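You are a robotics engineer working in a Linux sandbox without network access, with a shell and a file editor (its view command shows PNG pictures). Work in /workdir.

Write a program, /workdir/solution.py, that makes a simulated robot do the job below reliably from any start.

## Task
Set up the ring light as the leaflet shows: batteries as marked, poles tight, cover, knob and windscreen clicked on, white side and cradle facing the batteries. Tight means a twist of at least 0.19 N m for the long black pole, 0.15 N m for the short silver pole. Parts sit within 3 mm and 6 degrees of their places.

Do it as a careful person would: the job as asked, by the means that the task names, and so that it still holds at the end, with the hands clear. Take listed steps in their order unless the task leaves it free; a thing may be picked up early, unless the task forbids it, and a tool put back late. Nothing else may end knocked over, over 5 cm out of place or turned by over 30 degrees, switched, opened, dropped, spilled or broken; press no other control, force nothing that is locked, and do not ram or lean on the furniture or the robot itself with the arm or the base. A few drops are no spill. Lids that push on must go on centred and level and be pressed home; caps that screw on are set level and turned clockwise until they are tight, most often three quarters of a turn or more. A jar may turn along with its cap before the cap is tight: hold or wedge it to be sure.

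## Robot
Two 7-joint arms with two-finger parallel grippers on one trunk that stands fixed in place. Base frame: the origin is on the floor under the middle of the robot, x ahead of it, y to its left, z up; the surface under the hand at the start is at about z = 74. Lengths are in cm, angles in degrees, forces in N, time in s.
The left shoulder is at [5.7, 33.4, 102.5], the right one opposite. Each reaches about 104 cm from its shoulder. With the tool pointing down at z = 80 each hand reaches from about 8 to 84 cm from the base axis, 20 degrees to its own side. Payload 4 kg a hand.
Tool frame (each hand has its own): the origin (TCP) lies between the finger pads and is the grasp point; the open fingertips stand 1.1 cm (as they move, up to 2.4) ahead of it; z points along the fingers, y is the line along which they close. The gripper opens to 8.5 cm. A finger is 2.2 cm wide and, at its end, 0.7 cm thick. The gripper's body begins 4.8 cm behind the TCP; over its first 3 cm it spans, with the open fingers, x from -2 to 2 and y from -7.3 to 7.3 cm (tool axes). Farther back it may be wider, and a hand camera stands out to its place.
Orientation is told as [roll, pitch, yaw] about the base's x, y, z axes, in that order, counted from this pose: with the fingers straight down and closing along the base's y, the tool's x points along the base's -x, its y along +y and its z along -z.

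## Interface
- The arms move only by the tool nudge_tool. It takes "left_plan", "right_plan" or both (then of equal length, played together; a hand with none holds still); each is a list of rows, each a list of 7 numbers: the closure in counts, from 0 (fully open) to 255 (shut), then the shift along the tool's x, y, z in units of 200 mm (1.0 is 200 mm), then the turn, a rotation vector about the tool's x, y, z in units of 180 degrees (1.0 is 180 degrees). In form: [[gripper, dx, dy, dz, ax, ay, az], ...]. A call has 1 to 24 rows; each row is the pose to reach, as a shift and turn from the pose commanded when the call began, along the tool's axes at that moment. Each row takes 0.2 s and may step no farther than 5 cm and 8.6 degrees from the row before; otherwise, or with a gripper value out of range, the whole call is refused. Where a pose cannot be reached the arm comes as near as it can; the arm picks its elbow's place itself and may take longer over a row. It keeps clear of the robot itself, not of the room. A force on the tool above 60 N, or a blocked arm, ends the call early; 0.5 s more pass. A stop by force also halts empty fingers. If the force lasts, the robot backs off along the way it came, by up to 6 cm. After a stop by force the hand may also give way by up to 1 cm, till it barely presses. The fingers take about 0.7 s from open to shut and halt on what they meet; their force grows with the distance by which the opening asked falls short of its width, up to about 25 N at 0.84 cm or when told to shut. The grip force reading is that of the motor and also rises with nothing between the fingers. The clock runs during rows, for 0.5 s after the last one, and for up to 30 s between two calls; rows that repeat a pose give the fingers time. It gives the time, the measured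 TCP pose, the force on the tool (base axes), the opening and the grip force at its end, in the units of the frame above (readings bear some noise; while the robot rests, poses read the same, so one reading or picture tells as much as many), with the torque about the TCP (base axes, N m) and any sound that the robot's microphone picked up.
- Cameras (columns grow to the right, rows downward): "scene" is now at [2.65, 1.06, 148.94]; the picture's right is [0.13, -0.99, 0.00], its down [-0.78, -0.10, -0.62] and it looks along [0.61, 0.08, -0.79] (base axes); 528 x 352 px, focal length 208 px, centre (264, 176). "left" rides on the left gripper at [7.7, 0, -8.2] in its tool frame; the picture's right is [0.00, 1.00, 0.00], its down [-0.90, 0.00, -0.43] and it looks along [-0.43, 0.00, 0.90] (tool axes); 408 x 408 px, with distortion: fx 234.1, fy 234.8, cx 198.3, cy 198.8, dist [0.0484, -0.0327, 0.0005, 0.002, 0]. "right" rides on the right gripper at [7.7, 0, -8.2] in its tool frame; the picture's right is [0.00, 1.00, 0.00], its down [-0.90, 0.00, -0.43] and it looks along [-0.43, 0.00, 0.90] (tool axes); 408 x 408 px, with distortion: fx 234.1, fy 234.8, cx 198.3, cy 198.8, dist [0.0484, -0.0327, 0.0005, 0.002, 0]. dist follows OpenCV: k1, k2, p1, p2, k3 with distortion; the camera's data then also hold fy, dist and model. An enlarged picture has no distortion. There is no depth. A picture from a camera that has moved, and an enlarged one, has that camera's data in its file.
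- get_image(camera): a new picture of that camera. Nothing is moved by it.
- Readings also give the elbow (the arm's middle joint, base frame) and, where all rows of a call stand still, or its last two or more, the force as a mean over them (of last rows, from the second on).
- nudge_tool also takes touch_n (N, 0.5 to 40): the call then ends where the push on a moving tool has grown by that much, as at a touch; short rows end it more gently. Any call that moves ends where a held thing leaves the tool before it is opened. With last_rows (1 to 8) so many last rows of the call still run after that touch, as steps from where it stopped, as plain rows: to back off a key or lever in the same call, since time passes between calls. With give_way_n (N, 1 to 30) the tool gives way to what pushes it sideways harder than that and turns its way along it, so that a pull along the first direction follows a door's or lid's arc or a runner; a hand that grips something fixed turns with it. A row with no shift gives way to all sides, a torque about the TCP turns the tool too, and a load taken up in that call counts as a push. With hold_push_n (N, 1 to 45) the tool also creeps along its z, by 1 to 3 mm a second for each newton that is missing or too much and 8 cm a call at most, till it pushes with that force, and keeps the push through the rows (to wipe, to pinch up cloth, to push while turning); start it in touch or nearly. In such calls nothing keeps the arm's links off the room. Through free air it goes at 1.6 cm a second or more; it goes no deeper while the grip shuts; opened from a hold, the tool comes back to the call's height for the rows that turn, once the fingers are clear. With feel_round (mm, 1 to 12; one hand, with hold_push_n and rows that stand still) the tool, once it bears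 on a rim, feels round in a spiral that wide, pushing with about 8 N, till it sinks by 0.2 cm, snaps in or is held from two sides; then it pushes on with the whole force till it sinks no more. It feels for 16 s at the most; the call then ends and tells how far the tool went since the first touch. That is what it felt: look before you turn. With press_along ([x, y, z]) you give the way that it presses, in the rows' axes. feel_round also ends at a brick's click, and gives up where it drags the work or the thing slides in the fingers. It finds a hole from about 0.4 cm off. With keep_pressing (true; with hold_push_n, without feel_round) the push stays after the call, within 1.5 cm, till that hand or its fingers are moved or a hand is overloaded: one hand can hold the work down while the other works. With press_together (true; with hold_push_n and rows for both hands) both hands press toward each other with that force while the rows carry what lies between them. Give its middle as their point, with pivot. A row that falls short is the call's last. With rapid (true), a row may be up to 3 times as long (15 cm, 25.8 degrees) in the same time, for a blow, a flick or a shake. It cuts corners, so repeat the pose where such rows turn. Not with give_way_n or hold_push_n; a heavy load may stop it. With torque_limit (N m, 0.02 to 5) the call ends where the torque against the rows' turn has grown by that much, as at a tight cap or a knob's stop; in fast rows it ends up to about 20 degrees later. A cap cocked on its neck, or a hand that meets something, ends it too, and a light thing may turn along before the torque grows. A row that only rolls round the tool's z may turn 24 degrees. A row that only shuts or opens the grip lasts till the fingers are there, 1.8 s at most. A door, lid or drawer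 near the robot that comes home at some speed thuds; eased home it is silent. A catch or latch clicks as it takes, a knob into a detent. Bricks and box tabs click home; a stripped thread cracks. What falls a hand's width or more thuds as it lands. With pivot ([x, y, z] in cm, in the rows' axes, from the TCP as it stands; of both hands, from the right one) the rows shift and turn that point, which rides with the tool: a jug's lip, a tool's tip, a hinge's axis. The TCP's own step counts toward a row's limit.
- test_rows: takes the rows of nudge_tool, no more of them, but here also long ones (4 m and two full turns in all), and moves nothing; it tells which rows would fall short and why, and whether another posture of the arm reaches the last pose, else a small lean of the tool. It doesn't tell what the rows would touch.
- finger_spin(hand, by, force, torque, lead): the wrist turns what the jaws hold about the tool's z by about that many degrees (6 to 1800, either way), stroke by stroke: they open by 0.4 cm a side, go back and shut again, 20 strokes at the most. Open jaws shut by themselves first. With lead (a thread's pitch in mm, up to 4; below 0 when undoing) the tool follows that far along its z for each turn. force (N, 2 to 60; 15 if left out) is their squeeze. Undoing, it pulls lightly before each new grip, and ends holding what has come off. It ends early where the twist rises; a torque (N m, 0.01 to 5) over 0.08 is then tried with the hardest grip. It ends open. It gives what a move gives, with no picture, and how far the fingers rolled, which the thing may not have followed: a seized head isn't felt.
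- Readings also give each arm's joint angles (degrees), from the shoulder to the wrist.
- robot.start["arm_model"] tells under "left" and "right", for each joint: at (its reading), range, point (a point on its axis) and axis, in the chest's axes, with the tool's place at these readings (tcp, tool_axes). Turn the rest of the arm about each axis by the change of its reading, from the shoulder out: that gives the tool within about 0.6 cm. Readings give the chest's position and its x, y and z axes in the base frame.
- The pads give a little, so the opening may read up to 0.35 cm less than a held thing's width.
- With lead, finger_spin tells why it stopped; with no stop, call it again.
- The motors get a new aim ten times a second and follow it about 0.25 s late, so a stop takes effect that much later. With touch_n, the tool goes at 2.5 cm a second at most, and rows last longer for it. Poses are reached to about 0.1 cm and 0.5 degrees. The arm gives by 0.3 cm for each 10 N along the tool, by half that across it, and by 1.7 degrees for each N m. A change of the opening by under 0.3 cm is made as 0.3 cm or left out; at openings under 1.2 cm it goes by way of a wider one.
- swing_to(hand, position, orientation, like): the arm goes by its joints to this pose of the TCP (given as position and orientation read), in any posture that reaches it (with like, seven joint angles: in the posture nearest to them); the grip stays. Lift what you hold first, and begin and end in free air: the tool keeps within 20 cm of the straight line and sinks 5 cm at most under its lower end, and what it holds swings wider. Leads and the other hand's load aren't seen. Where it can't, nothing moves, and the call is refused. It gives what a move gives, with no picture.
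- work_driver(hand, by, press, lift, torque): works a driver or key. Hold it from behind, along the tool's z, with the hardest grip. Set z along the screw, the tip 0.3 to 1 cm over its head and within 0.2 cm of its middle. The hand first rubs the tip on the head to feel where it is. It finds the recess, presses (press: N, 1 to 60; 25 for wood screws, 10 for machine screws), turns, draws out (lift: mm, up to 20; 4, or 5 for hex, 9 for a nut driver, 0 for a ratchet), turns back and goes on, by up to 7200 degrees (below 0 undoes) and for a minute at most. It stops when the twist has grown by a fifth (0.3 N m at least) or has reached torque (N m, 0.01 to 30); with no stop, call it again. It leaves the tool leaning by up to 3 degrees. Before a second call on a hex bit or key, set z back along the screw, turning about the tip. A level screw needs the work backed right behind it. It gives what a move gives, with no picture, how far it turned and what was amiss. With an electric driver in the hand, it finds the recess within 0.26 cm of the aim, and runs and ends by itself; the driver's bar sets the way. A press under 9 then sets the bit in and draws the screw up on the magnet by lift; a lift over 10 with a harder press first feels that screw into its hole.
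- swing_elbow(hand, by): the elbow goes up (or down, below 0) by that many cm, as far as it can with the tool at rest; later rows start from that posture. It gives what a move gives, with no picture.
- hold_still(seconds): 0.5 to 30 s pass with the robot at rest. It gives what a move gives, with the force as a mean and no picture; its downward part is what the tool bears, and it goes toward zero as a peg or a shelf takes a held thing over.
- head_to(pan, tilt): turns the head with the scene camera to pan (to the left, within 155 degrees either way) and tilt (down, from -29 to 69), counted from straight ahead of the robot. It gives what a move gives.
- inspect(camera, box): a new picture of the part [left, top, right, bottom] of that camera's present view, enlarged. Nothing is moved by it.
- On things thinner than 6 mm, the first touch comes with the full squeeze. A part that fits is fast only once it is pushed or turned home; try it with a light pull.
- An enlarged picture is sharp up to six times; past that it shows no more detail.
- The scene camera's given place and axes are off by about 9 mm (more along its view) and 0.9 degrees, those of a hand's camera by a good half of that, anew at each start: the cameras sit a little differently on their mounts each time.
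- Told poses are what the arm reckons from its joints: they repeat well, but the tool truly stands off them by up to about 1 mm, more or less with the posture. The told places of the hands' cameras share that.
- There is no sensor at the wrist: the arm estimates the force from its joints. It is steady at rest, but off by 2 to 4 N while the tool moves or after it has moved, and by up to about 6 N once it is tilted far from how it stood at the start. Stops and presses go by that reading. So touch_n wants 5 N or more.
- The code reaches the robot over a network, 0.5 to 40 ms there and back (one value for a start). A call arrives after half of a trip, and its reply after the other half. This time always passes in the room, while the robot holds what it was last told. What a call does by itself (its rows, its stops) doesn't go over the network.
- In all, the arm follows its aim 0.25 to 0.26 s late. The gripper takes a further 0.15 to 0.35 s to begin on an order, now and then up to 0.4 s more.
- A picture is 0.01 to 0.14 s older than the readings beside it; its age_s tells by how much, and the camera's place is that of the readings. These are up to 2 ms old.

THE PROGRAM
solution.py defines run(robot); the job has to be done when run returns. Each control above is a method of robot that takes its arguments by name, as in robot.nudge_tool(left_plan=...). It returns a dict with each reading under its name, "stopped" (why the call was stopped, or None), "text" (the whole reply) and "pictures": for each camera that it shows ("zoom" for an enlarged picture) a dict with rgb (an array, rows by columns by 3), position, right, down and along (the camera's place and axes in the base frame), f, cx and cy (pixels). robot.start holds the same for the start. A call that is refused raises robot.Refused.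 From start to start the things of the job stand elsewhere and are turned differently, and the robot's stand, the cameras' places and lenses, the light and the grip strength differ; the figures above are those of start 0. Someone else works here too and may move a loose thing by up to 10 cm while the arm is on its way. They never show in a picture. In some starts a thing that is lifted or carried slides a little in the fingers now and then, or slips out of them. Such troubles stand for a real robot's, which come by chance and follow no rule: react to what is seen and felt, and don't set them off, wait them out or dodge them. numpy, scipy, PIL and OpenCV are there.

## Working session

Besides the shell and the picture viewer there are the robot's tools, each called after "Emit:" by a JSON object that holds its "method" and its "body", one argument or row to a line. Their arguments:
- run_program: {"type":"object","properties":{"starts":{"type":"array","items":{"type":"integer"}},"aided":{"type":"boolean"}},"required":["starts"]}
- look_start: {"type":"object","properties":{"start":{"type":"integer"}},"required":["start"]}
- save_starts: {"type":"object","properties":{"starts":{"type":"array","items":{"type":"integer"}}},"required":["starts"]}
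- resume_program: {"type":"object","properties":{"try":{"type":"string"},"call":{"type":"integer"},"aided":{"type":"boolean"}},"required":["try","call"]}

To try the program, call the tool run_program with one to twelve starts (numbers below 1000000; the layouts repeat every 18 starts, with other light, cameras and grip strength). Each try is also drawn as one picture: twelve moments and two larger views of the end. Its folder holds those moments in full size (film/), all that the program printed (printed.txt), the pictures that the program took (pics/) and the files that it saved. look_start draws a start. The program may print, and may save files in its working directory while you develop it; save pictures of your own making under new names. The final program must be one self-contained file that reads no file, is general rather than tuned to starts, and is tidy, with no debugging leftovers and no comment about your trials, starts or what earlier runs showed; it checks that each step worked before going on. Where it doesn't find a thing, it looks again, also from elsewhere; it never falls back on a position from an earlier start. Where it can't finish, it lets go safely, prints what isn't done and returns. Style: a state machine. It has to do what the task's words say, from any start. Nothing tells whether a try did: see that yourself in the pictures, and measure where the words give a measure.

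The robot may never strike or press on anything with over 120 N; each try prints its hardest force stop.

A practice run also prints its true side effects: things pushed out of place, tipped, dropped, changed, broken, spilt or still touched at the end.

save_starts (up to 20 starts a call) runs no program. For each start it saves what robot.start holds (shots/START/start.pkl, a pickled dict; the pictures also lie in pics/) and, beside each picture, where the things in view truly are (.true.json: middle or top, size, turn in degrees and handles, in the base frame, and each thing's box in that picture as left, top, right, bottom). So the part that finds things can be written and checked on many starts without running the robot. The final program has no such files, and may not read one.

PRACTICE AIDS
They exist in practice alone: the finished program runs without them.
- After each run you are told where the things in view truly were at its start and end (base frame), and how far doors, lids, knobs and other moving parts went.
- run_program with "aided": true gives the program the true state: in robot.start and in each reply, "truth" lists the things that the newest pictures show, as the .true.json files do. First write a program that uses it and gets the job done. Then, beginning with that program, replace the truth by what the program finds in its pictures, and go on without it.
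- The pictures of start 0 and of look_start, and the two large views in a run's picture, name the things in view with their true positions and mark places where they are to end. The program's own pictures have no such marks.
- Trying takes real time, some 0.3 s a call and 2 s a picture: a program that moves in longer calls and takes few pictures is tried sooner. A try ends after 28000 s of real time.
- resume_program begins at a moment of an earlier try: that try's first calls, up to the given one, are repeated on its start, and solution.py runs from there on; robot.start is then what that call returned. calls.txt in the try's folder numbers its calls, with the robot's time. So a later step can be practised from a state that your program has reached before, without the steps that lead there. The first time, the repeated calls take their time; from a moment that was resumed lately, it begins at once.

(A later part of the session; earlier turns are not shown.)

```bash
cd /workdir && sed -n 640,760p runs/029_start60/log.txt | cut -c1-240
```

```text
RELEASE ring call 625 t=993 real 1456
      #626 nudge r1 t=995  [ 70.94 -15.13  93.07] F [ 0.3  1.3 -0.9] w 4.45 0.1   
      #627 nudge r7 t=997  [ 70.87 -15.2   97.65] F [ 0.2 -0.3 -2.8] w 4.45 0.1   
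CHOOSE ring call 627 t=997 real 1459
  plan ring left final=True cost 1.6 w 2.1 tilt 30>30 grip [-5.03 -0.   15.9 ] pick [ 67.38 -11.88  91.02] put [ 71.28  18.71 108.15]
APPROACH ring call 629 t=997 real 1461
      #631 nudge r12 t=1001  [ 27.7  -26.05 111.25] F [ 0.6  2.1 -0.6] w 4.45 0.1   
      #632 nudge l1 t=1002  [ 42.34  73.53 112.09] F [-0.8  1.7 -0.5] w 4.37 0.2   
      #634 nudge l12 t=1005  [ 54.37  30.21 103.4 ] F [-1.5  2.7  0.5] w 4.37 0.1   
      #635 nudge l12 t=1008  [ 65.81 -10.06  95.67] F [-1.8  3.7  1.3] w 4.37 0.1   
  adopt ring [0.65 0.6  0.6  0.56 0.56] [ 70.88 -15.29  84.4 ] yaw -43.9 tilt 0.2
  moved 0.15 0.5
GRIP ring call 638 t=1008 real 1473
      #640 nudge r1 t=1011  [ 27.7  -25.91 111.53] F [ 0.2  0.8 -0.2] w 4.45 0.0   
      #642 nudge l1 t=1012  [ 65.37 -10.07  95.48] F [0.2 2.9 0.8] w 4.37 0.1   
      #643 nudge l18 t=1016 {'touch_n': 7.0} [ 67.27 -11.85  91.  ] F [-1.7  2.8  2.1] w 4.37 0.1   
      #644 nudge l1 t=1017  [ 67.22 -11.88  90.99] F [-0.7  2.9  0.8] w 2.08 28.9   
      #645 nudge l6 t=1019  [ 67.26 -11.85  93.8 ] F [-0.8  1.8 -2.6] w 2.08 28.8   
CARRY ring call 645 t=1019 real 1482
      #647 nudge l13 t=1022  [ 69.1    2.28 101.99] F [-0.3  1.4 -1.9] w 2.08 28.1   
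      #648 nudge l12 t=1025  [ 71.17  18.57 112.58] F [2.1 0.9 4.2] w 2.08 28.6   
      #650 nudge r7 t=1027  [ 42.32  -2.2  112.12] F [1.2 1.2 0.1] w 4.45 0.0   
ALIGN ring call 650 t=1027 real 1493
    assembly [67.21 12.19 77.75] yaw -74.7 tilt 0.2 [0.58 0.   0.   0.   0.73 0.54 0.41 0.25 0.33 0.31 0.21 0.35] [ 46   0   0   0  62  22  49  51 124 215  25  45] [ 0.23  1.15 -0.42 -0.07]
    slips 0.15 best 0.15
    held 0.23 [ 72.35  13.26 106.5 ] yaw -75.2 tilt 2.9 in hand [ 0.29  0.02 -0.17] [-1.8  1.5 -0.5] views [ 0.01 -0.02  0.   -0.08  0.12 -0.08] [-0.06 -0.03  0.01  0.04  0.12  0.01] [-0.03 -0.03 -0.15  0.06 -0.01  0.06]
  align 1.95 3.0 [ 0.06  0.04 -1.94]
      #654 nudge l4 t=1030  [ 71.09  18.93 112.45] F [-1.5  5.5 25.2] w 2.16 28.6   
    assembly [67.15 12.2  77.75] yaw -74.8 tilt 0.2 [0.62 0.   0.   0.   0.79 0.58 0.42 0.33 0.41 0.24 0.19 0.18] [ 48   0   0   0  82  22  49  46 124 214  21  50] [ 0.72 -0.54  1.4   1.65]
    slips 0.21 best 0.21
    held 0.24 [ 72.61  13.57 106.4 ] yaw -75.5 tilt 2.3 in hand [ 0.16 -0.04  0.04] [-0.3  1.6  0.6] views [ 0.02  0.02  0.01 -0.05  0.13  0.29] [-0.03 -0.01 -0.05  0.05  0.01 -0.02] [ 0.01 -0.04  0.07  0.12 -0.13 -0.02]
  align 1.85 2.6 [ 0.   -0.2  -1.84]
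      #658 nudge l4 t=1033  [ 70.99  19.02 111.3 ] F [-6.5  9.6 35.7] w 2.13 28.7   
    assembly [67.15 12.26 77.75] yaw -74.1 tilt 0.2 [0.63 0.   0.   0.   0.82 0.56 0.46 0.63 0.64 0.44 0.34 0.62] [ 53   0   0   0  86  22  81  61 124 239  33  45] [ 0.46  0.66 -0.58  0.43]
    slips 0.24 best 0.47
    held 0.59 [ 72.31  13.81 103.55] yaw -75.3 tilt 4.7 in hand [-1.29  0.12  1.54] [-0.7  4.9 -0. ] views [ 0.01 -0.02  0.01 -0.12  0.02 -0.18] [ 0.01 -0.01  0.09  0.01  0.09 -0.05] [-0.02 -0.01 -0.09  0.08  0.06  0.04]
  align 1.46 5.0 [ 0.23 -0.77  1.22]
      #662 nudge l3 t=1036  [ 71.13  17.94 111.53] F [-2.9  5.5 22.1] w 2.16 28.8   
    assembly [67.1  12.31 77.75] yaw -74.3 tilt 0.2 [0.62 0.   0.   0.   0.69 0.6  0.65 0.69 0.75 0.51 0.43 0.39] [ 70   0   0   0  89  22 167  88 106 240  37  59] [-0.47 -0.06  0.04  1.47]
    slips 0.56 best 0.56
    held 0.58 [ 72.37  13.17 103.56] yaw -74.7 tilt 1.4 in hand [ 0.06 -0.   -0.07] [-0.   1.5  0.5] views [-0.01 -0.01 -0.01 -0.07  0.04  0.14] [ 0.   -0.    0.06  0.04  0.01  0.02] [ 0.04 -0.02 -0.04 -0.02 -0.04  0.17]
  align 0.98 1.5 [0.06 0.37 0.9 ]
      #666 nudge l2 t=1038  [ 71.19  17.98 111.51] F [-2.9  0.9 11.9] w 2.16 29.3   
LOWER ring call 666 t=1038 real 1521
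      #667 nudge l8 t=1040 {'touch_n': 7.0} [ 71.14  18.12 111.45] F [-0.6  2.4  2.6] w 2.13 29.2   stopped in row 4 (left hand): TOUCH
  height 1.82
      #668 nudge l8 t=1042 {'hold_push_n': 18.9} [ 71.02  18.27 111.37] F [-1.2  3.2 17.3] w 2.13 28.5   
      #669 nudge l1 t=1042  [ 71.05  18.25 111.37] F [-2.4  4.5 15.4] w 2.13 28.9   
  height 1.81
      #670 nudge l8 t=1062 {'hold_push_n': 21.9, 'feel_round': 4} [ 70.93  19.97 102.13] F [-0.9  1.3 -1.2] w 2.13 28.8   
  FELT height -7.66
RELEASE ring call 670 t=1062 real 1559
      #671 nudge l1 t=1063  [ 70.96  19.96 102.17] F [-0.8  1.  -0.9] w 3.04 0.0 thud  
      #672 nudge l6 t=1065  [ 69.88  20.79 105.96] F [ 0.   1.1 -1.3] w 3.07 0.0   
CHECK ring call 672 t=1065 real 1561
    assembly [67.19 12.31 77.75] yaw -74.2 tilt 0.2 [0.67 0.   0.   0.   0.83 0.56 0.63 0.7  0.8  0.53 0.43 0.57] [ 68   0   0   0  94  22 175  88  91 271  56  77] [-0.19  0.17 -0.25  1.38]
  seated? 0.16 n315 0.28 1.4 [ 0.01 -0.28 -0.04] [-0.6  0.3 -1.2] [ 72.39  13.67 101.5 ] yaw -75.3 tilt 0.9
      #677 nudge l16 t=1070  [ 59.93  39.88 108.21] F [0.1 0.5 0.9] w 3.04 0.0   
      #678 nudge l16 t=1074  [ 42.36  73.52 112.32] F [0.1 0.7 0.1] w 3.04 0.1   
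    assembly [67.13 12.33 77.75] yaw -74.4 tilt 0.2 [0.47 0.   0.   0.   0.32 0.   0.52 0.64 0.66 0.5  0.47 0.48] [ 13   0   0   0  10   0 135  98 125 232  62  84] [-1.46  0.52 -0.37  1.03]
  seated? 0.13 n342 0.25 0.8 [-0.02  0.08 -0.23] [0.5 0.2 0.6] [ 72.51  13.78 101.3 ] yaw -73.8 tilt 0.5
      #683 nudge l1 t=1075  [ 42.34  73.55 112.16] F [0.2 1.5 0.8] w 3.04 0.1   
!! check, ring: the ring is not in its seat
RECOVER ring call 683 t=1075 real 1572
SURVEY ring call 683 t=1075 real 1572
      #685 nudge l1 t=1076  [ 42.33  73.55 112.15] F [-0.1  2.9  1.7] w 3.04 0.0   
      #687 nudge l5 t=1077  [ 59.21  69.12 101.69] F [-0.2 -0.1  0. ] w 3.04 0.0   
      #690 nudge l13 t=1080  [ 67.06  61.17 101.64] F [-1.6  1.4  0.9] w 3.04 0.0   
      #693 nudge l4 t=1082  [ 61.68  46.64 101.6 ] F [0.2 0.5 0.3] w 3.04 0.1   
      #696 nudge l14 t=1086  [ 57.33  49.93 101.6 ] F [-0.3 -0.7  1.3] w 3.04 0.1   
      #699 nudge l14 t=1089  [ 50.28  61.02 106.6 ] F [0.9 0.2 0.3] w 3.04 0.1   
      #700 nudge l14 t=1092  [ 42.35  73.61 112.14] F [0.6 1.  0.2] w 3.04 0.0   
      #703 nudge r6 t=1095  [ 61.99   0.26 101.92] F [ 1.9  0.8 -1.4] w 4.45 0.1   
      #706 nudge r13 t=1098  [ 64.     3.82 101.52] F [ 0.1  1.3 -1.7] w 4.45 0.0   
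      #709 nudge r5 t=1100  [ 54.71  17.64 101.59] F [ 0.9  0.3 -1.1] w 4.45 0.0   
      #712 nudge r15 t=1104  [ 53.36  16.54 101.6 ] F [ 0.3  1.3 -0.4] w 4.45 0.1   
      #715 nudge r14 t=1107  [ 47.47   6.58 107.22] F [ 2.3  0.8 -1.5] w 4.45 0.1   
      #716 nudge r14 t=1111  [ 42.42  -2.21 112.14] F [ 0.5  2.  -2.2] w 4.45 0.1   
    review ring 0.17 305
  LOST ring
  line up 4.31 4.31 [-1.08 -0.16 -2.23 -0.31  0.54  0.07]
  adopt ring [0.3  0.25 0.25 0.24 0.24] [88.11 19.14 78.28] yaw -1.7 tilt 90.2
  polarity [33.42 36.17 35.13]
      #721 nudge l17 t=1145  [ 56.45  74.94 103.45] F [-1.   0.7  1.9] w 3.04 0.0   
      #724 nudge l5 t=1147  [ 47.78  58.64 103.55] F [-0.8  2.3  0.3] w 3.04 0.0   
      #727 nudge l14 t=1150  [ 43.29  61.91 103.56] F [ 0.2 -0.9  0.8] w 3.04 0.0   
      #730 nudge l14 t=1153  [ 42.88  67.58 107.77] F [-0.3  0.6 -0.5] w 3.07 0.2   
      #731 nudge l14 t=1157  [ 42.32  73.56 112.15] F [-0.1  0.7  0.6] w 3.04 0.0   
      #734 nudge r5 t=1158  [ 48.03 -11.87 103.85] F [-0.4  1.9 -1.3] w 4.45 0.1   
      #737 nudge r13 t=1161  [ 56.79  -3.88 103.59] F [ 1.2  1.  -1.5] w 4.45 0.2   
      #740 nudge r5 t=1163  [ 47.7   12.67 103.49] F [0.9 1.  0.3] w 4.45 0.0   
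      #743 nudge r15 t=1167  [ 43.28   9.41 103.56] F [ 0.5  2.5 -2.7] w 4.45 0.1   
      #746 nudge r15 t=1170  [ 42.85   3.56 107.89] F [ 1.7  1.4 -0.3] w 4.45 0.0   
      #747 nudge r15 t=1174  [ 42.32  -2.22 112.19] F [ 2.   1.4 -1.9] w 4.45 0.1   
  line up 4.29 4.29 [-0.72 -0.04 -2.   -0.28  0.34  0.14]
  adopt ring [0.24 0.24 0.2  0.19 0.19] [84.35 18.07 75.08] yaw 139.4 tilt 90.0
  polarity [33.42 36.17 35.13]
      #752 nudge l17 t=1208  [ 68.47  54.25 104.39] F [-1.4  0.7  1.8] w 3.04 0.0   
      #755 nudge l4 t=1209  [ 64.72  39.69 104.68] F [0.4 0.8 1.2] w 3.04 0.0   
      #758 nudge l14 t=1212  [ 60.28  42.83 104.55] F [-1.6  0.2  0.5] w 3.04 0.2   
      #761 nudge l15 t=1216  [ 51.33  58.06 108.35] F [0.2 0.3 0.2] w 3.04 0.0   
      #762 nudge l14 t=1219  [ 42.33  73.49 112.2 ] F [0.5 1.7 0.4] w 3.04 0.1   
      #765 nudge r6 t=1222  [ 61.21   4.95 104.79] F [ 1.8  1.3 -1. ] w 4.45 0.0   
      #768 nudge r13 t=1225  [ 60.83   6.09 104.55] F [-0.5  1.3  0.3] w 4.45 0.0   
      #771 nudge r4 t=1226  [ 52.19  17.91 104.59] F [ 2.7 -1.1 -0.8] w 4.45 0.1   
      #774 nudge r15 t=1230  [ 51.06  16.68 104.59] F [0.1 2.6 0.1] w 4.45 0.1   
      #777 nudge r14 t=1233  [ 46.46   6.56 108.66] F [-1.1  1.1 -0.8] w 4.45 0.2   
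      #778 nudge r14 t=1237  [ 42.31  -2.29 112.11] F [0.3 1.3 0.3] w 4.45 0.1   
  line up 4.24 4.24 [-0.75 -0.06 -2.02 -0.28  0.35  0.12]
  adopt ring [0.28 0.27 0.23 0.21 0.21] [84.44 14.3  78.18] yaw -81.8 tilt 87.7
  polarity [33.42 36.17 35.13]
CHOOSE ring call 781 t=1237 real 1792
!! choose, ring: not found: ring
RECOVER ring call 781 t=1237 real 1792
SURVEY ring call 781 t=1237 real 1792
      #783 nudge l1 t=1268  [ 42.42  73.52 112.18] F [0.  1.4 0.2] w 3.04 0.0   
      #785 nudge l5 t=1269  [ 59.22  69.18 101.85] F [-0.2  1.7  1. ] w 3.07 0.0   
      #788 nudge l13 t=1272  [ 67.03  61.25 101.53] F [-1.2  1.1  0.8] w 3.04 0.1   
      #791 nudge l4 t=1274  [ 61.7   46.67 101.6 ] F [-0.4  1.4  0.7] w 3.07 0.0   
      #794 nudge l14 t=1277  [ 57.29  49.91 101.63] F [-0.4  0.8 -0.2] w 3.04 0.0   
      #797 nudge l14 t=1281  [ 50.16  60.95 106.49] F [0.6 2.1 0.1] w 3.04 0.1   
```

```bash
cd /workdir && cat src/i_job.py
```

```text
# ----------------------------------------------------------------------------- the job

# For the left hand's camera: where it is, what it looks at, and to which side of the hand it stands.
LOOKOUTS = (((62, 44, 109), (62, 22, 74), EY), ((78, 28, 110), (63, 26, 74), EX),
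            ((69, 12, 110), (54, 8, 74), EX), ((56, 6, 109), (62, 26, 74), -EY))
PARKED = ((38, 48, 114), (64, -4, 84), (-0.4, 1, 0))
ASIDE = ((22, 70, 116), (48, 36, 78), (-0.6, 1, 0))
# How far the lookouts are shifted on each round of a search.
ROUNDS = ((0, 0, 0), (-14, 12, 2), (3, -7, 3))
HOVER, FIRST_LOOK = 0.8, 1.2
SOFT_OPENING = 3.1
SNAGGED = 9.5  # a pull, in N, that no part's weight explains
# How far the microphone's square peg is turned from where it seems to fit, on each attempt to put it in.
PEG_TWISTS = (0, 0, 9, -9, 18, -18)
OUTERMOST = ('cradle', 'windscreen', 'ring')
MOST_SETBACKS, MOST_MOVES, MOST_TIME = 8, 10, 3600

State = enum.Enum('State', 'SURVEY CHOOSE DRAW_NEAR SHOVE APPROACH GRIP CARRY ALIGN LOWER RELEASE CHECK '
                           'CLICK SCREW VERIFY RECOVER FINISH')


class Job:
    """The state machine: each state is a method that returns the next state, or raises a Setback."""

    def __init__(self, robot):
        self.link = Link(robot)
        self.arms = {side: Arm(self.link, side) for side in SIDES}
        self.eyes, self.scene = Eyes(self.link, self.arms), Scene()
        self.state, self.previous, self.done = State.SURVEY, None, []
        self.transfer = self.origin = self.doubted = None
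        self.holding = False
        self.setbacks = self.moves = self.replans = self.snaps = self.draws = self.verified = 0

    @property
    def step(self):
        return next((step for step in STEPS if step not in self.done), None)

    def run(self):
        while self.state:
            checkpoint(self)  # dev
            try:
                self.previous, self.state = self.state, getattr(self, self.state.name.lower())()
            except Setback as setback:
                print(f'{self.state.name.lower()}, {self.step.name if self.step else "at the end"}: {setback}')
                self.setbacks += 1
                self.state = State.RECOVER if self.setbacks < MOST_SETBACKS + 3 else None
        undone = [step.name for step in STEPS if step not in self.done]
        print('Not done: ' + ', '.join(undone) if undone else 'The ring light is set up.')

    # Getting about

    def lookout(self, arm, place, offset=(0, 0, 0)):
        """The tool pose for a camera place that is told for the left hand."""
        mirror = np.array([1, arm.sign, 1])
        eye, target = ((np.add(point, offset) * mirror + self.eyes.gaze[1] * EY) for point in place[:2])
        along = unit(target - eye)
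        camera = frame_along(along, np.cross(along, mirror * place[2]), eye)
        return arm.drawn_in((camera @ invert(CAMERA_MOUNT))[None])[0]

    def other(self, arm):
        return next(other for other in self.arms.values() if other is not arm)

    def travel(self, arm, goal):
        """Takes a hand, with what it holds, along a free route to a pose."""
        if np.all(np.less(apart(arm.pose, goal), (0.2, 1))):
            return
        part = self.transfer.part if self.holding and arm is self.transfer.arm else None
        load = part and part.at(self.transfer.held)
        free = routes(arm, arm.pose, goal, self.scene.around(part), arm.opening, load, self.other(arm))
        route = next(filter(arm.can_follow, itertools.islice(free, 8)), None)
        if route is None:
            raise Setback('there is no free route')
        arm.follow(route)
        if apart(arm.pose, route[-1])[0] > 0.6:
            raise Setback('the arm fell short')

    def park(self, arm, *poses):
        """Sends a hand to where it watches the work, or aside if the other one needs the room at some poses."""
        other, parked = self.other(arm), self.lookout(arm, PARKED)
        crowded = arm_gaps(other, np.array([other.pose, *poses]), arm, parked).min() < 7
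        self.travel(arm, self.lookout(arm, ASIDE) if crowded else parked)

    def park_both(self):
        for arm in sorted(self.arms.values(), key=lambda arm: arm.sign * arm.pose[1, 3]):
            self.park(arm)

    def reset(self, arm):
        """Lifts a hand straight up and swings it to its parking place, into the usual posture."""
        raised = shift(z=max(108 - arm.pose[2, 3], 0)) @ arm.pose
        arm.follow(arm.drawn_in(line(arm.pose, raised, 2.0, ROW_TURN)))
        arm.swing(self.lookout(arm, PARKED))

    def come_before(self, arm, pose, width, part):
        """Brings the open hand to where its way to a grip begins."""
        entry = way_out(arm, pose, width, part, self.scene.around(part))
        if not entry:
            raise Setback(f'the hand has no room at the {part.name}')
        self.park(self.other(arm), pose, shift(z=12) @ pose)
        arm.set_opening(entry[0])
        self.travel(arm, entry[1][-1])
        arm.tare()

    def leave(self, arm, width, part):
        """Opens the hand and takes it clear of a part."""
        straight_back = (width + 0.9, [arm.pose @ shift(z=-4)])
        opening, way = way_out(arm, arm.pose, width, part, self.scene.around(part)) or straight_back
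        arm.set_opening(opening)
        arm.follow(arm.drawn_in(line(arm.pose, way[-1], 0.7, ROW_TURN)))

    def planner(self):
        return Planner(list(self.arms.values()), self.scene.around(), 0.7 * min(self.setbacks, 4))

    def look_at(self, part):
        return self.eyes.zoomed(part.centre, part.shape.radius + 3.5)

    def complete(self):
        self.done.append(self.step)
        self.setbacks = self.moves = 0
        return State.CHOOSE

    # The states

    def survey(self):
        """Looks over the table from many sides, and from yet others while something is missing."""
        views = []
        for arm in () if self.scene.found else self.arms.values():
            views.append(self.eyes.wide(arm.side))
            self.reset(arm)
        self.park_both()
        for number, offset in enumerate(ROUNDS, 1):
            for arm in self.arms.values():
                poses = np.array([self.lookout(arm, place, offset) for place in LOOKOUTS])
                roomy = clearance(self.scene.around(), poses, padded_hand(WIDE_OPEN), 3.0) > 2
                for pose in (*poses[roomy & np.isfinite(arm.strain(poses))], self.lookout(arm, PARKED)):
                    self.travel(arm, pose)
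                    views.append(self.eyes.wide(arm.side))
            self.scene.take_stock(views, self.eyes.overview(), self.doubted)
            if not self.scene.missing and not self.scene.unsure and 2 * number > self.setbacks:
                break
        if self.scene.missing:
            self.scene.phantoms.clear()
        return State.CHOOSE

    def choose(self):
        """Decides what comes next for the leaflet's present step."""
        step, scene = self.step, self.scene
        if not step and self.verified < 3:
            return State.VERIFY
        out_of_tries = self.setbacks >= MOST_SETBACKS or self.moves >= MOST_MOVES
        if not step or out_of_tries or self.link.readings['t'] > MOST_TIME:
            return State.FINISH
        if self.previous not in (State.SURVEY, State.APPROACH) and not scene.review(self.eyes.overview()):
            return State.SURVEY
        parts = [part for part in scene.loose if part.name == step.name]
        if scene.foot.pose is None or not parts and step not in scene.mounted:
            if self.previous != State.SURVEY:
                return State.SURVEY
            self.setbacks += 2
            raise Setback('not found: ' + ', '.join(thing.name for thing in scene.missing))
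        if step in scene.mounted:
            return State.SCREW if step.twist else State.CLICK
        seat = scene.seat(step)
        for part in () if self.replans else parts:
            distance, angle = apart(seat, respun(part.name, part.pose, seat))
            if distance < step.proud + 0.2 and angle < 4:
                self.snaps = self.link.snaps
                return self.seated(part)
        planner = self.planner()
        post_is_free = any(part.name == 'crossbar' for part in scene.loose)
        if post_is_free and self.draws < 3 and planner.foot_shift(scene.foot) is not None:
            return State.DRAW_NEAR
        parts.sort(key=lambda part: planner.source(part).costs.min())
        plans = (planner.next_transfer(part, step.depth + HOVER, scene.loose, scene.coming()) for part in parts)
        self.transfer = next(filter(None, plans), None)
        if not self.transfer:
            self.doubted = parts[0]
            return State.SHOVE
        log('  plan', describe(self.transfer))  # dev
        self.doubted = self.transfer.part
        return State.APPROACH

    def draw_near(self):
        """Slides the foot, by its post, to where the hands can screw the poles on."""
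        foot, planner = self.scene.foot, self.planner()
        self.draws += 1
        way, (poses, widths, flaws) = planner.foot_shift(foot), grips('foot')
        arm, pose = planner.handiest(foot, foot.pose @ poses, widths[0], flaws)
        self.come_before(arm, pose, widths[0], foot)
        self.watch_assembly(self.look_at(foot))
        if arm.creep(pose) > 0.4:
            raise Setback('the hand met something')
        arm.set_opening(0)
        arm.move(shift(*way + 0.3 * unit(way)) @ arm.pose, 0.4)
        foot.pose = shift(*way) @ foot.pose
        self.leave(arm, widths[0], foot)
        self.scene.forget(foot)
        return State.SURVEY

    def shove(self):
        """Pushes a part that can't be gripped out into the open, or else clears the room around it."""
        part, planner = self.doubted, self.planner()
        push = planner.shove(part)
        if not push:
            self.transfer = planner.make_room(part, self.scene.loose)
            if not self.transfer:
                self.scene.mistrust(part.name, part.centre)
                raise Setback(f'neither hand gets at the {part.name}')
            return State.APPROACH
        (arm, pose, way), place = push, part.centre
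        log('  shove', arm.side, pose_text(pose), way)  # dev
        self.moves += 1
        self.come_before(arm, pose, 0, part)
        if not self.scene.relocate(part, self.look_at(part)) or length(part.centre - place) > 1:
            raise Setback(f'the {part.name} is not where it was')
        if arm.creep(pose) > 0.4:
            raise Setback('the hand met something')
        arm.creep(shift(*way + unit(way)) @ pose)
        part.pose = shift(*way) @ part.pose
        self.leave(arm, 0, part)
        return State.CHOOSE if self.scene.relocate(part, self.look_at(part)) else State.SURVEY

    def approach(self):
        """Comes close to the part and looks whether it still lies as the plan assumed."""
        move = self.transfer
        planned, place = move.part.pose @ move.grip, move.part.centre
        self.come_before(move.arm, planned, move.width, move.part)
        if not self.scene.relocate(move.part, self.look_at(move.part)):
            self.scene.mistrust(move.part.name, place)
            raise Setback(f'the {move.part.name} is not where it was')
        pose = move.part.pose @ move.grip
        distance, angle = apart(planned, pose)
        log('  moved %.2f %.1f' % (distance, angle))  # dev
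        fits = (self.planner().has_grip(move.arm, move.part, pose, move.width)
                and way_out(move.arm, pose, move.width, move.part, self.scene.around(move.part)))
        if distance < 0.5 + 0.5 * self.replans and angle < 5 + 5 * self.replans and fits:
            self.replans = 0
            return State.GRIP
        self.replans += 1
        if self.replans > 4:
            raise Setback(f'the {move.part.name} is not seen clearly')
        return State.CHOOSE

    def grip(self):
        """Closes the hand on the part and lifts it a little."""
        move, arm = self.transfer, self.transfer.arm
        pose = move.part.pose @ move.grip
        self.come_before(arm, pose, move.width, move.part)
        if arm.creep(pose) > 0.45:
            raise Setback('the hand met something')
        arm.set_opening(SOFT_OPENING if move.part.name == 'windscreen' else 0)
        if not move.is_held:
            self.scene.mistrust(move.part.name, move.part.centre)
            raise Setback(f'the fingers missed the {move.part.name}')
        self.holding, self.origin, self.moves = True, pose @ move.held, self.moves + 1
        move.held = invert(arm.pose) @ self.origin
        arm.move(shift(z=move.lift) @ arm.pose, 0.5)
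        if arm.bearing < -SNAGGED:
            arm.creep(pose)
            self.holding = False
            raise Setback(f'the {move.part.name} is caught')
        return State.CARRY

    def carry(self):
        """Takes the part to a little above its place."""
        move = self.transfer
        above = shift(z=move.hover + FIRST_LOOK) @ move.placing
        self.park(self.other(move.arm), above, shift(z=10) @ above)
        self.travel(move.arm, above)
        self.park(self.other(move.arm))
        return State.ALIGN

    def watch_assembly(self, views):
        if not self.scene.measure_assembly(views):
            self.scene.forget(self.scene.foot)
            raise Setback('the foot is not where it was')

    def anchors(self):
        """The things relative to which the carried part is to be placed."""
        if self.transfer.final:
            return [self.scene.foot, *self.scene.mounted.values()]
        return self.scene.named('board', 'holders')

    def align(self):
        """Sees how the part lies in the hand and where its place is, till it hangs straight above it."""
        move, arm, part = self.transfer, self.transfer.arm, self.transfer.part
        for look in range(4):
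            part.pose = arm.pose @ move.held
            views = self.eyes.zoomed(part.centre - move.hover / 2 * EZ, part.shape.radius + 4)
            if move.final:
                self.watch_assembly(views)
                move.target = self.scene.seat(self.step) @ turn((part.name == 'microphone') * PEG_TWISTS[move.jams] * EZ)
            backing = self.scene.measure_held(part, arm.pose, views, self.anchors())
            log('    held', round(backing, 2), describe(part), 'in hand', pose_text(invert(arm.pose) @ part.pose @ invert(move.held)), 'views', *[v.offset for v in views])  # dev
            if backing < STILL_THERE:
                raise Setback(f'the {part.name} is not seen in the hand')
            move.held = invert(arm.pose) @ respun(part.name, part.pose, move.target)
            if not self.planner().has_grip(arm, part, move.placing, move.width, -0.35):
                return self.respin()
            above = shift(z=move.hover) @ move.placing
            distance, angle = apart(arm.pose, above)
            log('  align %.2f %.1f' % (distance, angle), above[:3, 3] - arm.pose[:3, 3])  # dev
            arm.move(above, 0.5)
            if distance < 0.12 and angle < 1.5 or not move.is_snug:
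                break
        arm.tare()
        return State.LOWER

    def respin(self):
        """Chooses another way round to put down a part that lies in the hand otherwise than planned."""
        move, planner = self.transfer, self.planner()
        poses = [pose for pose in move.target @ spins(move.part.name) @ invert(move.held)
                 if planner.has_grip(move.arm, move.part, pose, move.width, -0.2)]
        strain, best = ranked([(-np.inf, None)] + [
            (-move.arm.strain(np.array([pose, shift(z=move.hover) @ pose])).max(), pose) for pose in poses])[0]
        self.moves += 1
        if np.isinf(strain) or self.moves > MOST_MOVES:
            raise Setback(f'the {move.part.name} has slid too far in the fingers')
        move.held = invert(best) @ move.target
        return State.CARRY

    def lower(self):
        """Lowers the part into its place, feeling for the way in if it stops on a rim."""
        move, arm, step = self.transfer, self.transfer.arm, self.step
        self.snaps = self.link.snaps
        arm.creep(shift(z=-0.3) @ move.placing)
        log('  height %.2f' % move.height(arm.pose))  # dev
        if not move.is_snug or not move.is_held:
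            return State.RELEASE
        height, proud = move.height(arm.pose), move.final * step.proud
        if height > proud + 0.12:
            height = move.height(arm.press(7))
            log('  height %.2f' % height)  # dev
        if height > proud + 0.35:
            height = move.height(arm.press(10, feel_round=4))
            log('  FELT height %.2f' % height)  # dev
        if height > proud + 0.35:
            arm.move(shift(z=move.hover + FIRST_LOOK - height) @ arm.pose, 0.5)
            move.jams += 1
            if move.jams >= (len(PEG_TWISTS) if move.part.name == 'microphone' else 3):
                raise Setback(f'the {move.part.name} does not go in')
            return State.ALIGN
        if move.final and step.click and self.link.snaps == self.snaps:
            arm.press(step.click)
            log('  height %.2f' % move.height(arm.pose), self.link.snaps - self.snaps)  # dev
        return State.RELEASE

    def release(self):
        """Lets go of the part; one that is in the crossbar first steers that square to the foot."""
        move, arm = self.transfer, self.transfer.arm
        if move.final and self.step.parent == 'crossbar':
            before = self.scene.seat(self.step)
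            self.scene.square_up('crossbar')
            move.target = self.scene.seat(self.step)
            if apart(before, move.target)[0] > 0.12:
                arm.move(move.target @ invert(before) @ arm.pose, 0.2)
        move.part.pose, self.holding = move.target, False
        self.leave(arm, move.width, move.part)
        return State.CHECK if move.final else State.CHOOSE

    def is_seated(self, step, part, rise=0.0, slack=1.0, unseen=False):
        """Looks, also from afar, whether a part sits in its seat or that much above it."""
        anchors = [body for body in (self.scene.foot, *self.scene.mounted.values()) if body is not part]
        for _ in range(2):
            views = self.look_at(part)
            self.watch_assembly(views)
            part.pose = seat = shift(z=rise) @ self.scene.seat(step)
            backing, samples = self.scene.measure(part, stiffness((0.3, 0.3, 0.3, 3, 3, 5)), views, anchors)
            distance, angle = apart(seat, respun(part.name, part.pose, seat))
            log('  seated? %.2f n%d %.2f %.1f' % (backing, samples, distance, angle), pose_text(invert(seat) @ part.pose), describe(part))  # dev
            if backing > STILL_THERE and distance < 0.28 * slack and angle < 4.5 * slack:
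                return True
            if support(part.at(seat), views, self.scene.around(part))[0] > max(backing - 0.03, 0.38):
                return True
            self.park_both()
        return unseen and samples < 20

    def check(self):
        """Looks whether the part has stayed in its seat."""
        step, part, clicked = self.step, self.transfer.part, self.link.snaps > self.snaps
        if not self.is_seated(step, part, 0 if clicked else step.proud, 2 if step.proud else 1):
            raise Setback(f'the {part.name} is not in its seat')
        return self.seated(part)

    def seated(self, part):
        """Takes a part for mounted, and tells what is still to be done with it."""
        self.scene.mount(self.step, part)
        if self.step.twist:
            return State.SCREW
        return State.CLICK if self.step.click and self.link.snaps == self.snaps else self.complete()

    def click(self):
        """Presses a part home with the shut fingers."""
        part = self.scene.mounted[self.step]
        top = np.append(part.centre[:2], (placed_balls(part) @ (0, 0, 1, 1)).max())
        poses = np.array([frame(TOOL_DOWN, top) @ spin @ turn(tilt * EY) @ shift(z=-fingertip(0))
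                          for spin in spins('hand') for tilt in (0, -15, 15, -30, 30)])
        arm, pose = self.planner().handiest(part, poses, 0)
        self.come_before(arm, pose, 0, part)
        arm.creep(shift(z=-0.2) @ pose)
        arm.press(self.step.click * (1.1 + 0.1 * self.setbacks))
        self.leave(arm, 0, part)
        clicked = self.link.snaps > self.snaps
        if not self.is_seated(self.step, part, slack=1 + clicked):
            self.give_up_seat(self.step)
        if not clicked and self.setbacks < 2:
            raise Setback('no click was heard')
        return self.complete()

    def screw(self):
        """Takes a pole from above and turns it until it is tight."""
        part = self.scene.mounted[self.step]
        point, _, width, _ = PINCHES[part.name][0]
        arm, pose = self.planner().handiest(part, screwing_poses(part), width)
        self.come_before(arm, pose, width, part)
        self.watch_assembly(self.look_at(part))
        if arm.creep(frame(pose[:3, :3], apply(part.pose, point))) > 0.45:
            raise Setback('the hand met something')
        arm.set_opening(0)
        twist = float(np.clip(0.0105 * arm.reading('grasp_force'), self.step.twist + 0.05, 0.34))
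        tight = abs(arm.opening - width) < 0.5 and arm.screw(twist)
        self.leave(arm, width, part)
        arm.unwind()
        if tight and self.is_seated(self.step, part):
            return self.complete()
        if not self.is_seated(self.step, part, self.step.proud / 2, 2):
            self.give_up_seat(self.step)
        raise Setback(f'the {part.name} is not screwed home')

    def give_up_seat(self, step):
        """Takes a part that was mounted for a loose one again."""
        self.doubted = self.scene.mounted.pop(step)
        self.done = [other for other in self.done if other is not step]
        raise Setback(f'the {step.name} is not in its seat')

    def verify(self):
        """With the hands clear, looks whether the outermost parts, and so those that bear them, are in place."""
        self.park_both()
        self.verified += 1
        for step, part in list(self.scene.mounted.items()):
            if step.name in OUTERMOST and not self.is_seated(step, part, slack=1.2 + bool(step.click), unseen=True):
                self.give_up_seat(step)
        return State.FINISH

    def recover(self):
        """Puts back what the hand holds, gets the hands clear and looks anew."""
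        move, self.replans = self.transfer, 0
        if self.holding and move.is_held and move.target is not self.origin:
            move.target, move.hover, move.final, move.jams = self.origin, move.lift, False, 0
            return State.CARRY
        for arm in self.arms.values():
            if apart(arm.pose, self.lookout(arm, PARKED))[0] > 1:
                if self.holding and arm is move.arm and arm.opening > 0.3:
                    arm.creep(shift(z=TABLE_HEIGHT + 2.5 - arm.pose[2, 3]) @ arm.pose)
                self.holding = False
                arm.set_opening(arm.opening + 0.9)
                arm.follow(arm.drawn_in(line(arm.pose, arm.pose @ shift(z=-4), 0.7, ROW_TURN)))
                self.reset(arm)
        return State.SURVEY if self.setbacks < MOST_SETBACKS else State.FINISH

    def finish(self):
        self.park_both()


def run(robot):
    Job(robot).run()
```

```bash
cd /workdir && cat dev/v3.py dev/rp.py && cat src/f_scene.py
```

```text
"""v3.py RUN:CALL:x,y,z:radius ... the next group of views after a call"""
exec(open('/workdir/dev/rp.py').read())
ims=[]
for a in sys.argv[1:]:
    run,call,at,r=a.split(':'); at=np.array(eval(at),float); J=job(run,int(call)); vs=views(run,int(call),J)
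    ims+=[draw(v,J.scene.loose,at,float(r),300,J.scene.found) for v in (vs*3)[:3]]
cv2.imwrite('/workdir/v/b.png',mont(ims,3))
"""offline access to recorded tries"""
import os
os.environ['OMP_NUM_THREADS']=os.environ['OPENBLAS_NUM_THREADS']='1'
import glob,sys
sys.path.insert(0,'/workdir/dev')
from mont import mont
for f in sorted(glob.glob('/workdir/src/*.py'))+['/workdir/dev/harness.py']: exec(compile(open(f).read(),f,'exec'))
def folder(run): return glob.glob(f'/workdir/runs/{run}' if '_' in run else f'/workdir/runs/{run}_*')[0]
def states(run): return [os.path.basename(f)[1:-4] for f in sorted(glob.glob(folder(run)+'/rec/s*'))]
def job(run,call,state=''):
    fs=[f for f in sorted(glob.glob(folder(run)+f'/rec/s*{state}.pkl'),key=os.path.getmtime) if int(os.path.basename(f)[1:5])<=call]
    return load_job(fs[-1])
def view(run,call,J):
    name,c,read,truth=pickle.load(open(folder(run)+'/rec/v%04d.pkl'%call,'rb')); c['rgb']=cv2.imdecode(c['rgb'],1)
    J.link.readings=read; _D.truth=_D.truth+truth; return View(J.eyes.cameras[name],c,J.arms)
def views(run,call,J,count=None):
    """the next group of consecutive pictures after a call"""
    cs=[c for c in sorted(int(f[-8:-4]) for f in glob.glob(folder(run)+'/rec/v*')) if c>call]; _D.truth=[]
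    return [view(run,c,J) for i,c in enumerate(cs) if (i<count if count else c==cs[0]+i)]
def draw(v,bodies,around=None,r=6,size=300,others=()):
    im=v.rgb[:,:,::-1].copy(); k=1; o=np.zeros(2)
    if around is not None:
        p,z=v.project(np.array(around,float)); w=r*v.f/z; k=size/2/w; o=p-w
        im=cv2.warpAffine(im,np.array([[k,0,-k*o[0]],[0,k,-k*o[1]]]),(size,size),flags=cv2.INTER_CUBIC)
    for b in bodies:
        for s in sightings([b],[v],[*bodies,*others]):
            for u in (v.project(apply(b.pose,s.points))[0]-o)*k: cv2.circle(im,(int(u[0]*16),int(u[1]*16)),12,(255,0,255),-1,cv2.LINE_AA,4)
    return im
def why(arm,start,goal,bodies,balls,other,n=6):
    hang=max((balls[:,3]-balls[:,:3]@p[2,:3]).max() for p in(start,goal))
    for vias in itertools.islice(detours(start,goal,hang,False),n):
        P=path_over(arm,start,goal,vias); g=clearance(bodies,P,balls,3.); a=arm_gaps(arm,P,other,other.pose); s=arm.strain(P)
        print(len(P),'strain inf',np.flatnonzero(np.isinf(s))[[0,-1]] if np.isinf(s).any() else None,'gaps',g[[0,g.argmin(),-1]],g.argmin(),'arm',a[[0,a.argmin(),-1]])


# ----------------------------------------------------------------------------- keeping track of things

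# The things are looked for in this order: what is found hides no later thing's edges by mistake.
KIT = ('foot', 'board', 'board', 'ring', 'cradle', 'crossbar', 'cover', 'windscreen', 'knob',
       'battery', 'battery', 'battery', 'black pole', 'microphone', 'silver pole')
MICROPHONE_BARREL, MICROPHONE_PEG = Shape(*SHAPES['microphone'].solids[:-1]), Shape(SHAPES['microphone'].solids[-1])
STILL_THERE, CONVINCING = 0.22, 0.55
NUDGED = (0.3, 0.3, 0.02, 0.2, 0.2, 4)
SNUG = (0.06, 0.06, 0.04, 0.7, 0.7, 2.5)
PINCHED = (0.4, 0.04, 0.4, 0.7, 4.0, 1.0)


def rolled(body, views, others):
    """A microphone's pose, turned about its axis so that the square peg fits the views."""
    options, others = [(0.35, body.pose)], [*others, Body('barrel', MICROPHONE_BARREL, body.pose)]
    for angle in range(-45, 45, 15) if body.name == 'microphone' else ():
        peg = Body('peg', MICROPHONE_PEG, body.pose @ turn(angle * EZ))
        fit({peg: stiffness((0.06, 0.06, 0.1, 0.3, 0.3, 15), peg.pose[:3, :3])}, views, others,
            np.repeat(NARROWING[-4:], 2))
        options.append((support(peg, views, others)[0] - 0.002 * apart(peg.pose, body.pose)[1],
                        frame_along(body.pose[:3, 2], peg.pose[:3, 0], body.pose[:3, 3])))
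    return ranked(options)[0][1]


class Scene:
    """Where the things are, as last seen; a thing that isn't found has no pose."""

    def __init__(self):
        self.things = [Body(name, SHAPES[name]) for name in KIT]
        self.foot, self.fixtures, self.phantoms = self.things[0], [], []
        self.mounted, self.skews, self.credits = {}, {}, {}
        self.polarity = {step: 0.0 for step in STEPS if step.name == 'battery'}

    @property
    def found(self):
        return [thing for thing in self.things if thing.pose is not None]

    @property
    def missing(self):
        return [thing for thing in self.things if thing.pose is None]

    @property
    def loose(self):
        return [thing for thing in self.found if thing.name not in SUPPORTS and thing not in self.mounted.values()]

    @property
    def unsure(self):
        """The parts with no colour of their own that were only just made out."""
        return [part for part in self.loose if part.name in DRAB and self.credits[part] < CONVINCING]

    def named(self, *names):
        return [body for body in self.around() if body.name in names]

    def around(self, part=None):
        """Everything that is known to be in the way, apart from one part."""
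        return [body for body in (*self.found, *self.fixtures) if body is not part]

    def seat(self, step):
        """The pose in which a step's part belongs."""
        for earlier, part in self.mounted.items():
            if earlier.name == step.parent:
                return part.pose @ invert(earlier.seat) @ step.seat
        pose = self.foot.pose @ step.seat
        if self.polarity.get(step, 0) < 0:
            return turned_about(pose, apply(pose, SHAPES[step.name].centre), 180 * EZ)
        return pose

    def mount(self, step, part):
        self.mounted[step] = part
        self.note_skews([step])

    def note_skews(self, steps):
        """Keeps how far mounted parts are turned in their seats, and centres all of them there."""
        for step, part in self.mounted.items():
            seat = self.seat(step)
            if step in steps and step.name in SYMMETRY:
                self.skews[step] = turn_of(invert(seat) @ respun(part.name, part.pose, seat))[2]
            part.pose = seat @ turn(self.skews.get(step, 0) * EZ)

    def square_up(self, name):
        """Takes a mounted part to be turned straight in its seat."""
        self.skews.update((step, 0) for step in self.mounted if step.name == name)
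        self.note_skews([])

    def coming(self):
        """The parts that are still to be mounted, in their order, as they will then sit."""
        return [Body(step.name, SHAPES[step.name], self.seat(step)) for step in STEPS if step not in self.mounted]

    def forget(self, thing):
        for lost in (thing, *(self.mounted.values() if thing is self.foot else ())):
            lost.pose = None

    def mistrust(self, name, place):
        """Notes a place where other things may have been taken for a part."""
        if name in DRAB:
            self.phantoms.append((name, place))

    def review(self, views):
        """Forgets the things that are seen to be gone from their places; tells whether there were none."""
        count = len(self.found)
        for thing in [*self.named(*SUPPORTS), *self.loose]:
            others = self.around(thing)
            backing, samples = support(thing, views, others)
            log('    review', thing.name, round(backing, 2), samples, quiet=backing > 0.35 or samples < 30)  # dev
            if samples >= 30 and backing < STILL_THERE:
                nudged = thing.at(thing.pose)
                fit({nudged: stiffness(LEVEL)}, views, others, NARROWING[1:])
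                if support(nudged, views, others)[0] < least_credit(thing.name):
                    log('  LOST', thing.name)  # dev
                    self.forget(thing)
        return len(self.found) == count

    def take_stock(self, near, far, doubted=None):
        """Finds what is missing or in doubt, and learns from the foot and boards how the cameras sit."""
        views = near + far
        for view in views:
            view.camera.learn_white(view.rgb)
        self.review(views)
        sought = [thing for thing in self.things
                  if thing in (*self.missing, *self.unsure, doubted) and thing not in self.mounted.values()]
        for thing in (thing for thing in sought if thing.name in SUPPORTS):
            self.locate(thing, near)
            self.calibrate(near, (0.7, 0.6, 0.5, 0.4, *NARROWING))
        if self.found:
            line_up(far, self.found)
            self.calibrate(views, (0.5, 0.4, *NARROWING))
        for thing in (thing for thing in sought if thing.name not in SUPPORTS or thing.pose is None):
            self.locate(thing, views)
        self.calibrate(views, np.repeat(NARROWING, 2), self.loose)
        self.place_fixtures(views)
        if self.foot.pose is not None:
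            self.read_bays(views)

    def locate(self, thing, views, area=WORK_AREA, tries=8):
        """Looks for a thing all over an area, and where it was; tells whether it is found."""
        known = [other for other in self.around(thing) if other.name != 'behind']
        phantoms = [place for name, place in self.phantoms if name == thing.name and area is WORK_AREA]
        search = Search(thing.name, views, known, area, phantoms, self.perches(thing))
        stayed = [search.fitted(thing.pose, level) for level in (True, False) if thing.pose is not None]
        results = search.results(tries, [(1.08 * credit, body) for credit, body in stayed])
        credit, best = ranked([(0, None), *results])[0]
        log('  adopt', thing.name, np.array([r[0] for r in results[:5]]), best and describe(best))  # dev
        if credit < least_credit(thing.name):
            self.forget(thing)
            return False
        pose, self.credits[thing] = rolled(best, views, self.around(thing)), credit
        thing.pose = pose if thing.pose is None else respun(thing.name, pose, thing.pose)
        return True

    def perches(self, part):
        """The poses in which the next part would be if it had come down in or on its seat."""
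        seats = [body.pose for body in self.coming()[:1] if body.name == part.name] if self.foot in self.found else []
        return [shift(z=rise) @ seat for seat in seats for rise in (0, 0.8, 1.6)]

    def calibrate(self, views, scatters, parts=()):
        """Fits the cameras' mounts together with the foot, the boards and some parts."""
        supports = self.named(*SUPPORTS)
        if supports:
            fit({body: stiffness(LEVEL) for body in (*supports, *parts)}, views, self.found, scatters, 'cameras')
        if self.foot in supports:
            self.note_skews([])

    def place_fixtures(self, views):
        """Finds which board bears the holders and which the racks, and bars the room behind the work."""
        boards, self.fixtures = self.named('board'), []
        for name in ('holders', 'racks')[:len(boards)]:
            options = [(Body(name, SHAPES[name], board.pose @ spin), board)
                       for board in boards for spin in spins('board')]
            fixture, board = max(options, key=lambda option: support(option[0], views, self.found)[0])
            self.fixtures.append(fixture)
            boards.remove(board)
        back = max((placed_balls(thing)[:, 0].max() + (8 if thing.name == 'board' else 3) for thing in self.found),
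                   default=WORK_AREA[1][0])
        self.fixtures.append(Body('behind', Shape(Box((40, 160), (0, 12), 'any')), shift(back + 20, 0, TABLE_HEIGHT)))

    def read_bays(self, views):
        """Adds up, for each empty bay, how clearly its mark is orange toward the foot's +x."""
        for step in self.polarity.keys() - self.mounted.keys():
            along = np.array([-2.0, -1.6, -1.2, 1.2, 1.6, 2.0])
            middle = apply(step.seat, SHAPES['battery'].centre) * (1, 1, 0) + PLATE_TOP * EZ
            points = apply(self.foot.pose, middle + np.outer(along, EX))
            for view in views:
                tint = view.at(view.likely('orange') - view.likely('green'), view.project(points)[0])
                self.polarity[step] += np.sum(tint * np.sign(along) * view.sees(points, self.found))
        log('  polarity', np.array(list(self.polarity.values())))  # dev

    def relocate(self, part, views):
        """Finds a loose part anew, close to where it is thought to be; tells whether it is there."""
        place, reach = part.centre[:2], 2.5 + part.shape.radius / 4
        self.measure(part, stiffness(NUDGED), views, [thing for thing in self.found if thing is not part])
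        return self.locate(part, views, (place - reach, place + reach), 5)

    def measure_assembly(self, views):
        """Fits the foot and what is mounted on it; tells whether they are still there."""
        fit({self.foot: stiffness((0.3, 0.3, 0.005, 0.02, 0.02, 2))}, views, self.found)
        self.note_skews([])
        parts = list(self.mounted.values())
        if parts:
            fit({part: stiffness(SNUG) for part in parts}, views, self.found)
            self.note_skews(self.mounted)
        backing, samples = np.transpose([support(body, views, self.found) for body in (self.foot, *parts)])
        log('    assembly', describe(self.foot), backing, samples.astype(int), np.array(list(self.skews.values())))  # dev
        return backing @ samples >= STILL_THERE * samples.sum()

    def measure(self, part, tie, views, anchors):
        """Fits a part while each view is matched to the anchors, so that it is placed well relative to them."""
        fit({part: tie, **{anchor: stiffness(FIXED) for anchor in anchors}}, views, self.found, NARROWING[1:], 'views')
        return support(part, views, self.found)

    def measure_held(self, part, tool, views, anchors):
        """Fits a part that may have slid or turned between the fingers; tells how well the views bear it out."""
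        tie, others, options = stiffness(PINCHED, tool[:3, :3]), self.around(part), []
        slips = [np.zeros(6)] + [size * np.array(way) for size in (-2, -1, 1, 2) for way in (
            (0.7, 0, 0, 0, 0, 0), (0, 0, 0.7, 0, 0, 0), (0, 0, 0, 0, min(15, 60 / part.shape.radius), 0))]
        for slip in slips:
            guess = part.at(tool @ nudge(slip) @ invert(tool) @ part.pose)
            fit({guess: tie}, views, others)
            distance, angle = apart(guess.pose, part.pose, part.shape.centre)
            doubt = 0.06 * slip.any() + 0.03 * distance + 0.002 * angle
            options.append((support(guess, views, others)[0] - doubt, guess))
        first = options[0][0]  # dev
        part.pose = ranked(options)[0][1].pose
        log('    slips %.2f best %.2f' % (first, ranked(options)[0][0]))  # dev
        backing, _ = self.measure(part, tie, views, anchors)
        part.pose = rolled(part, views, others)
        return backing
```

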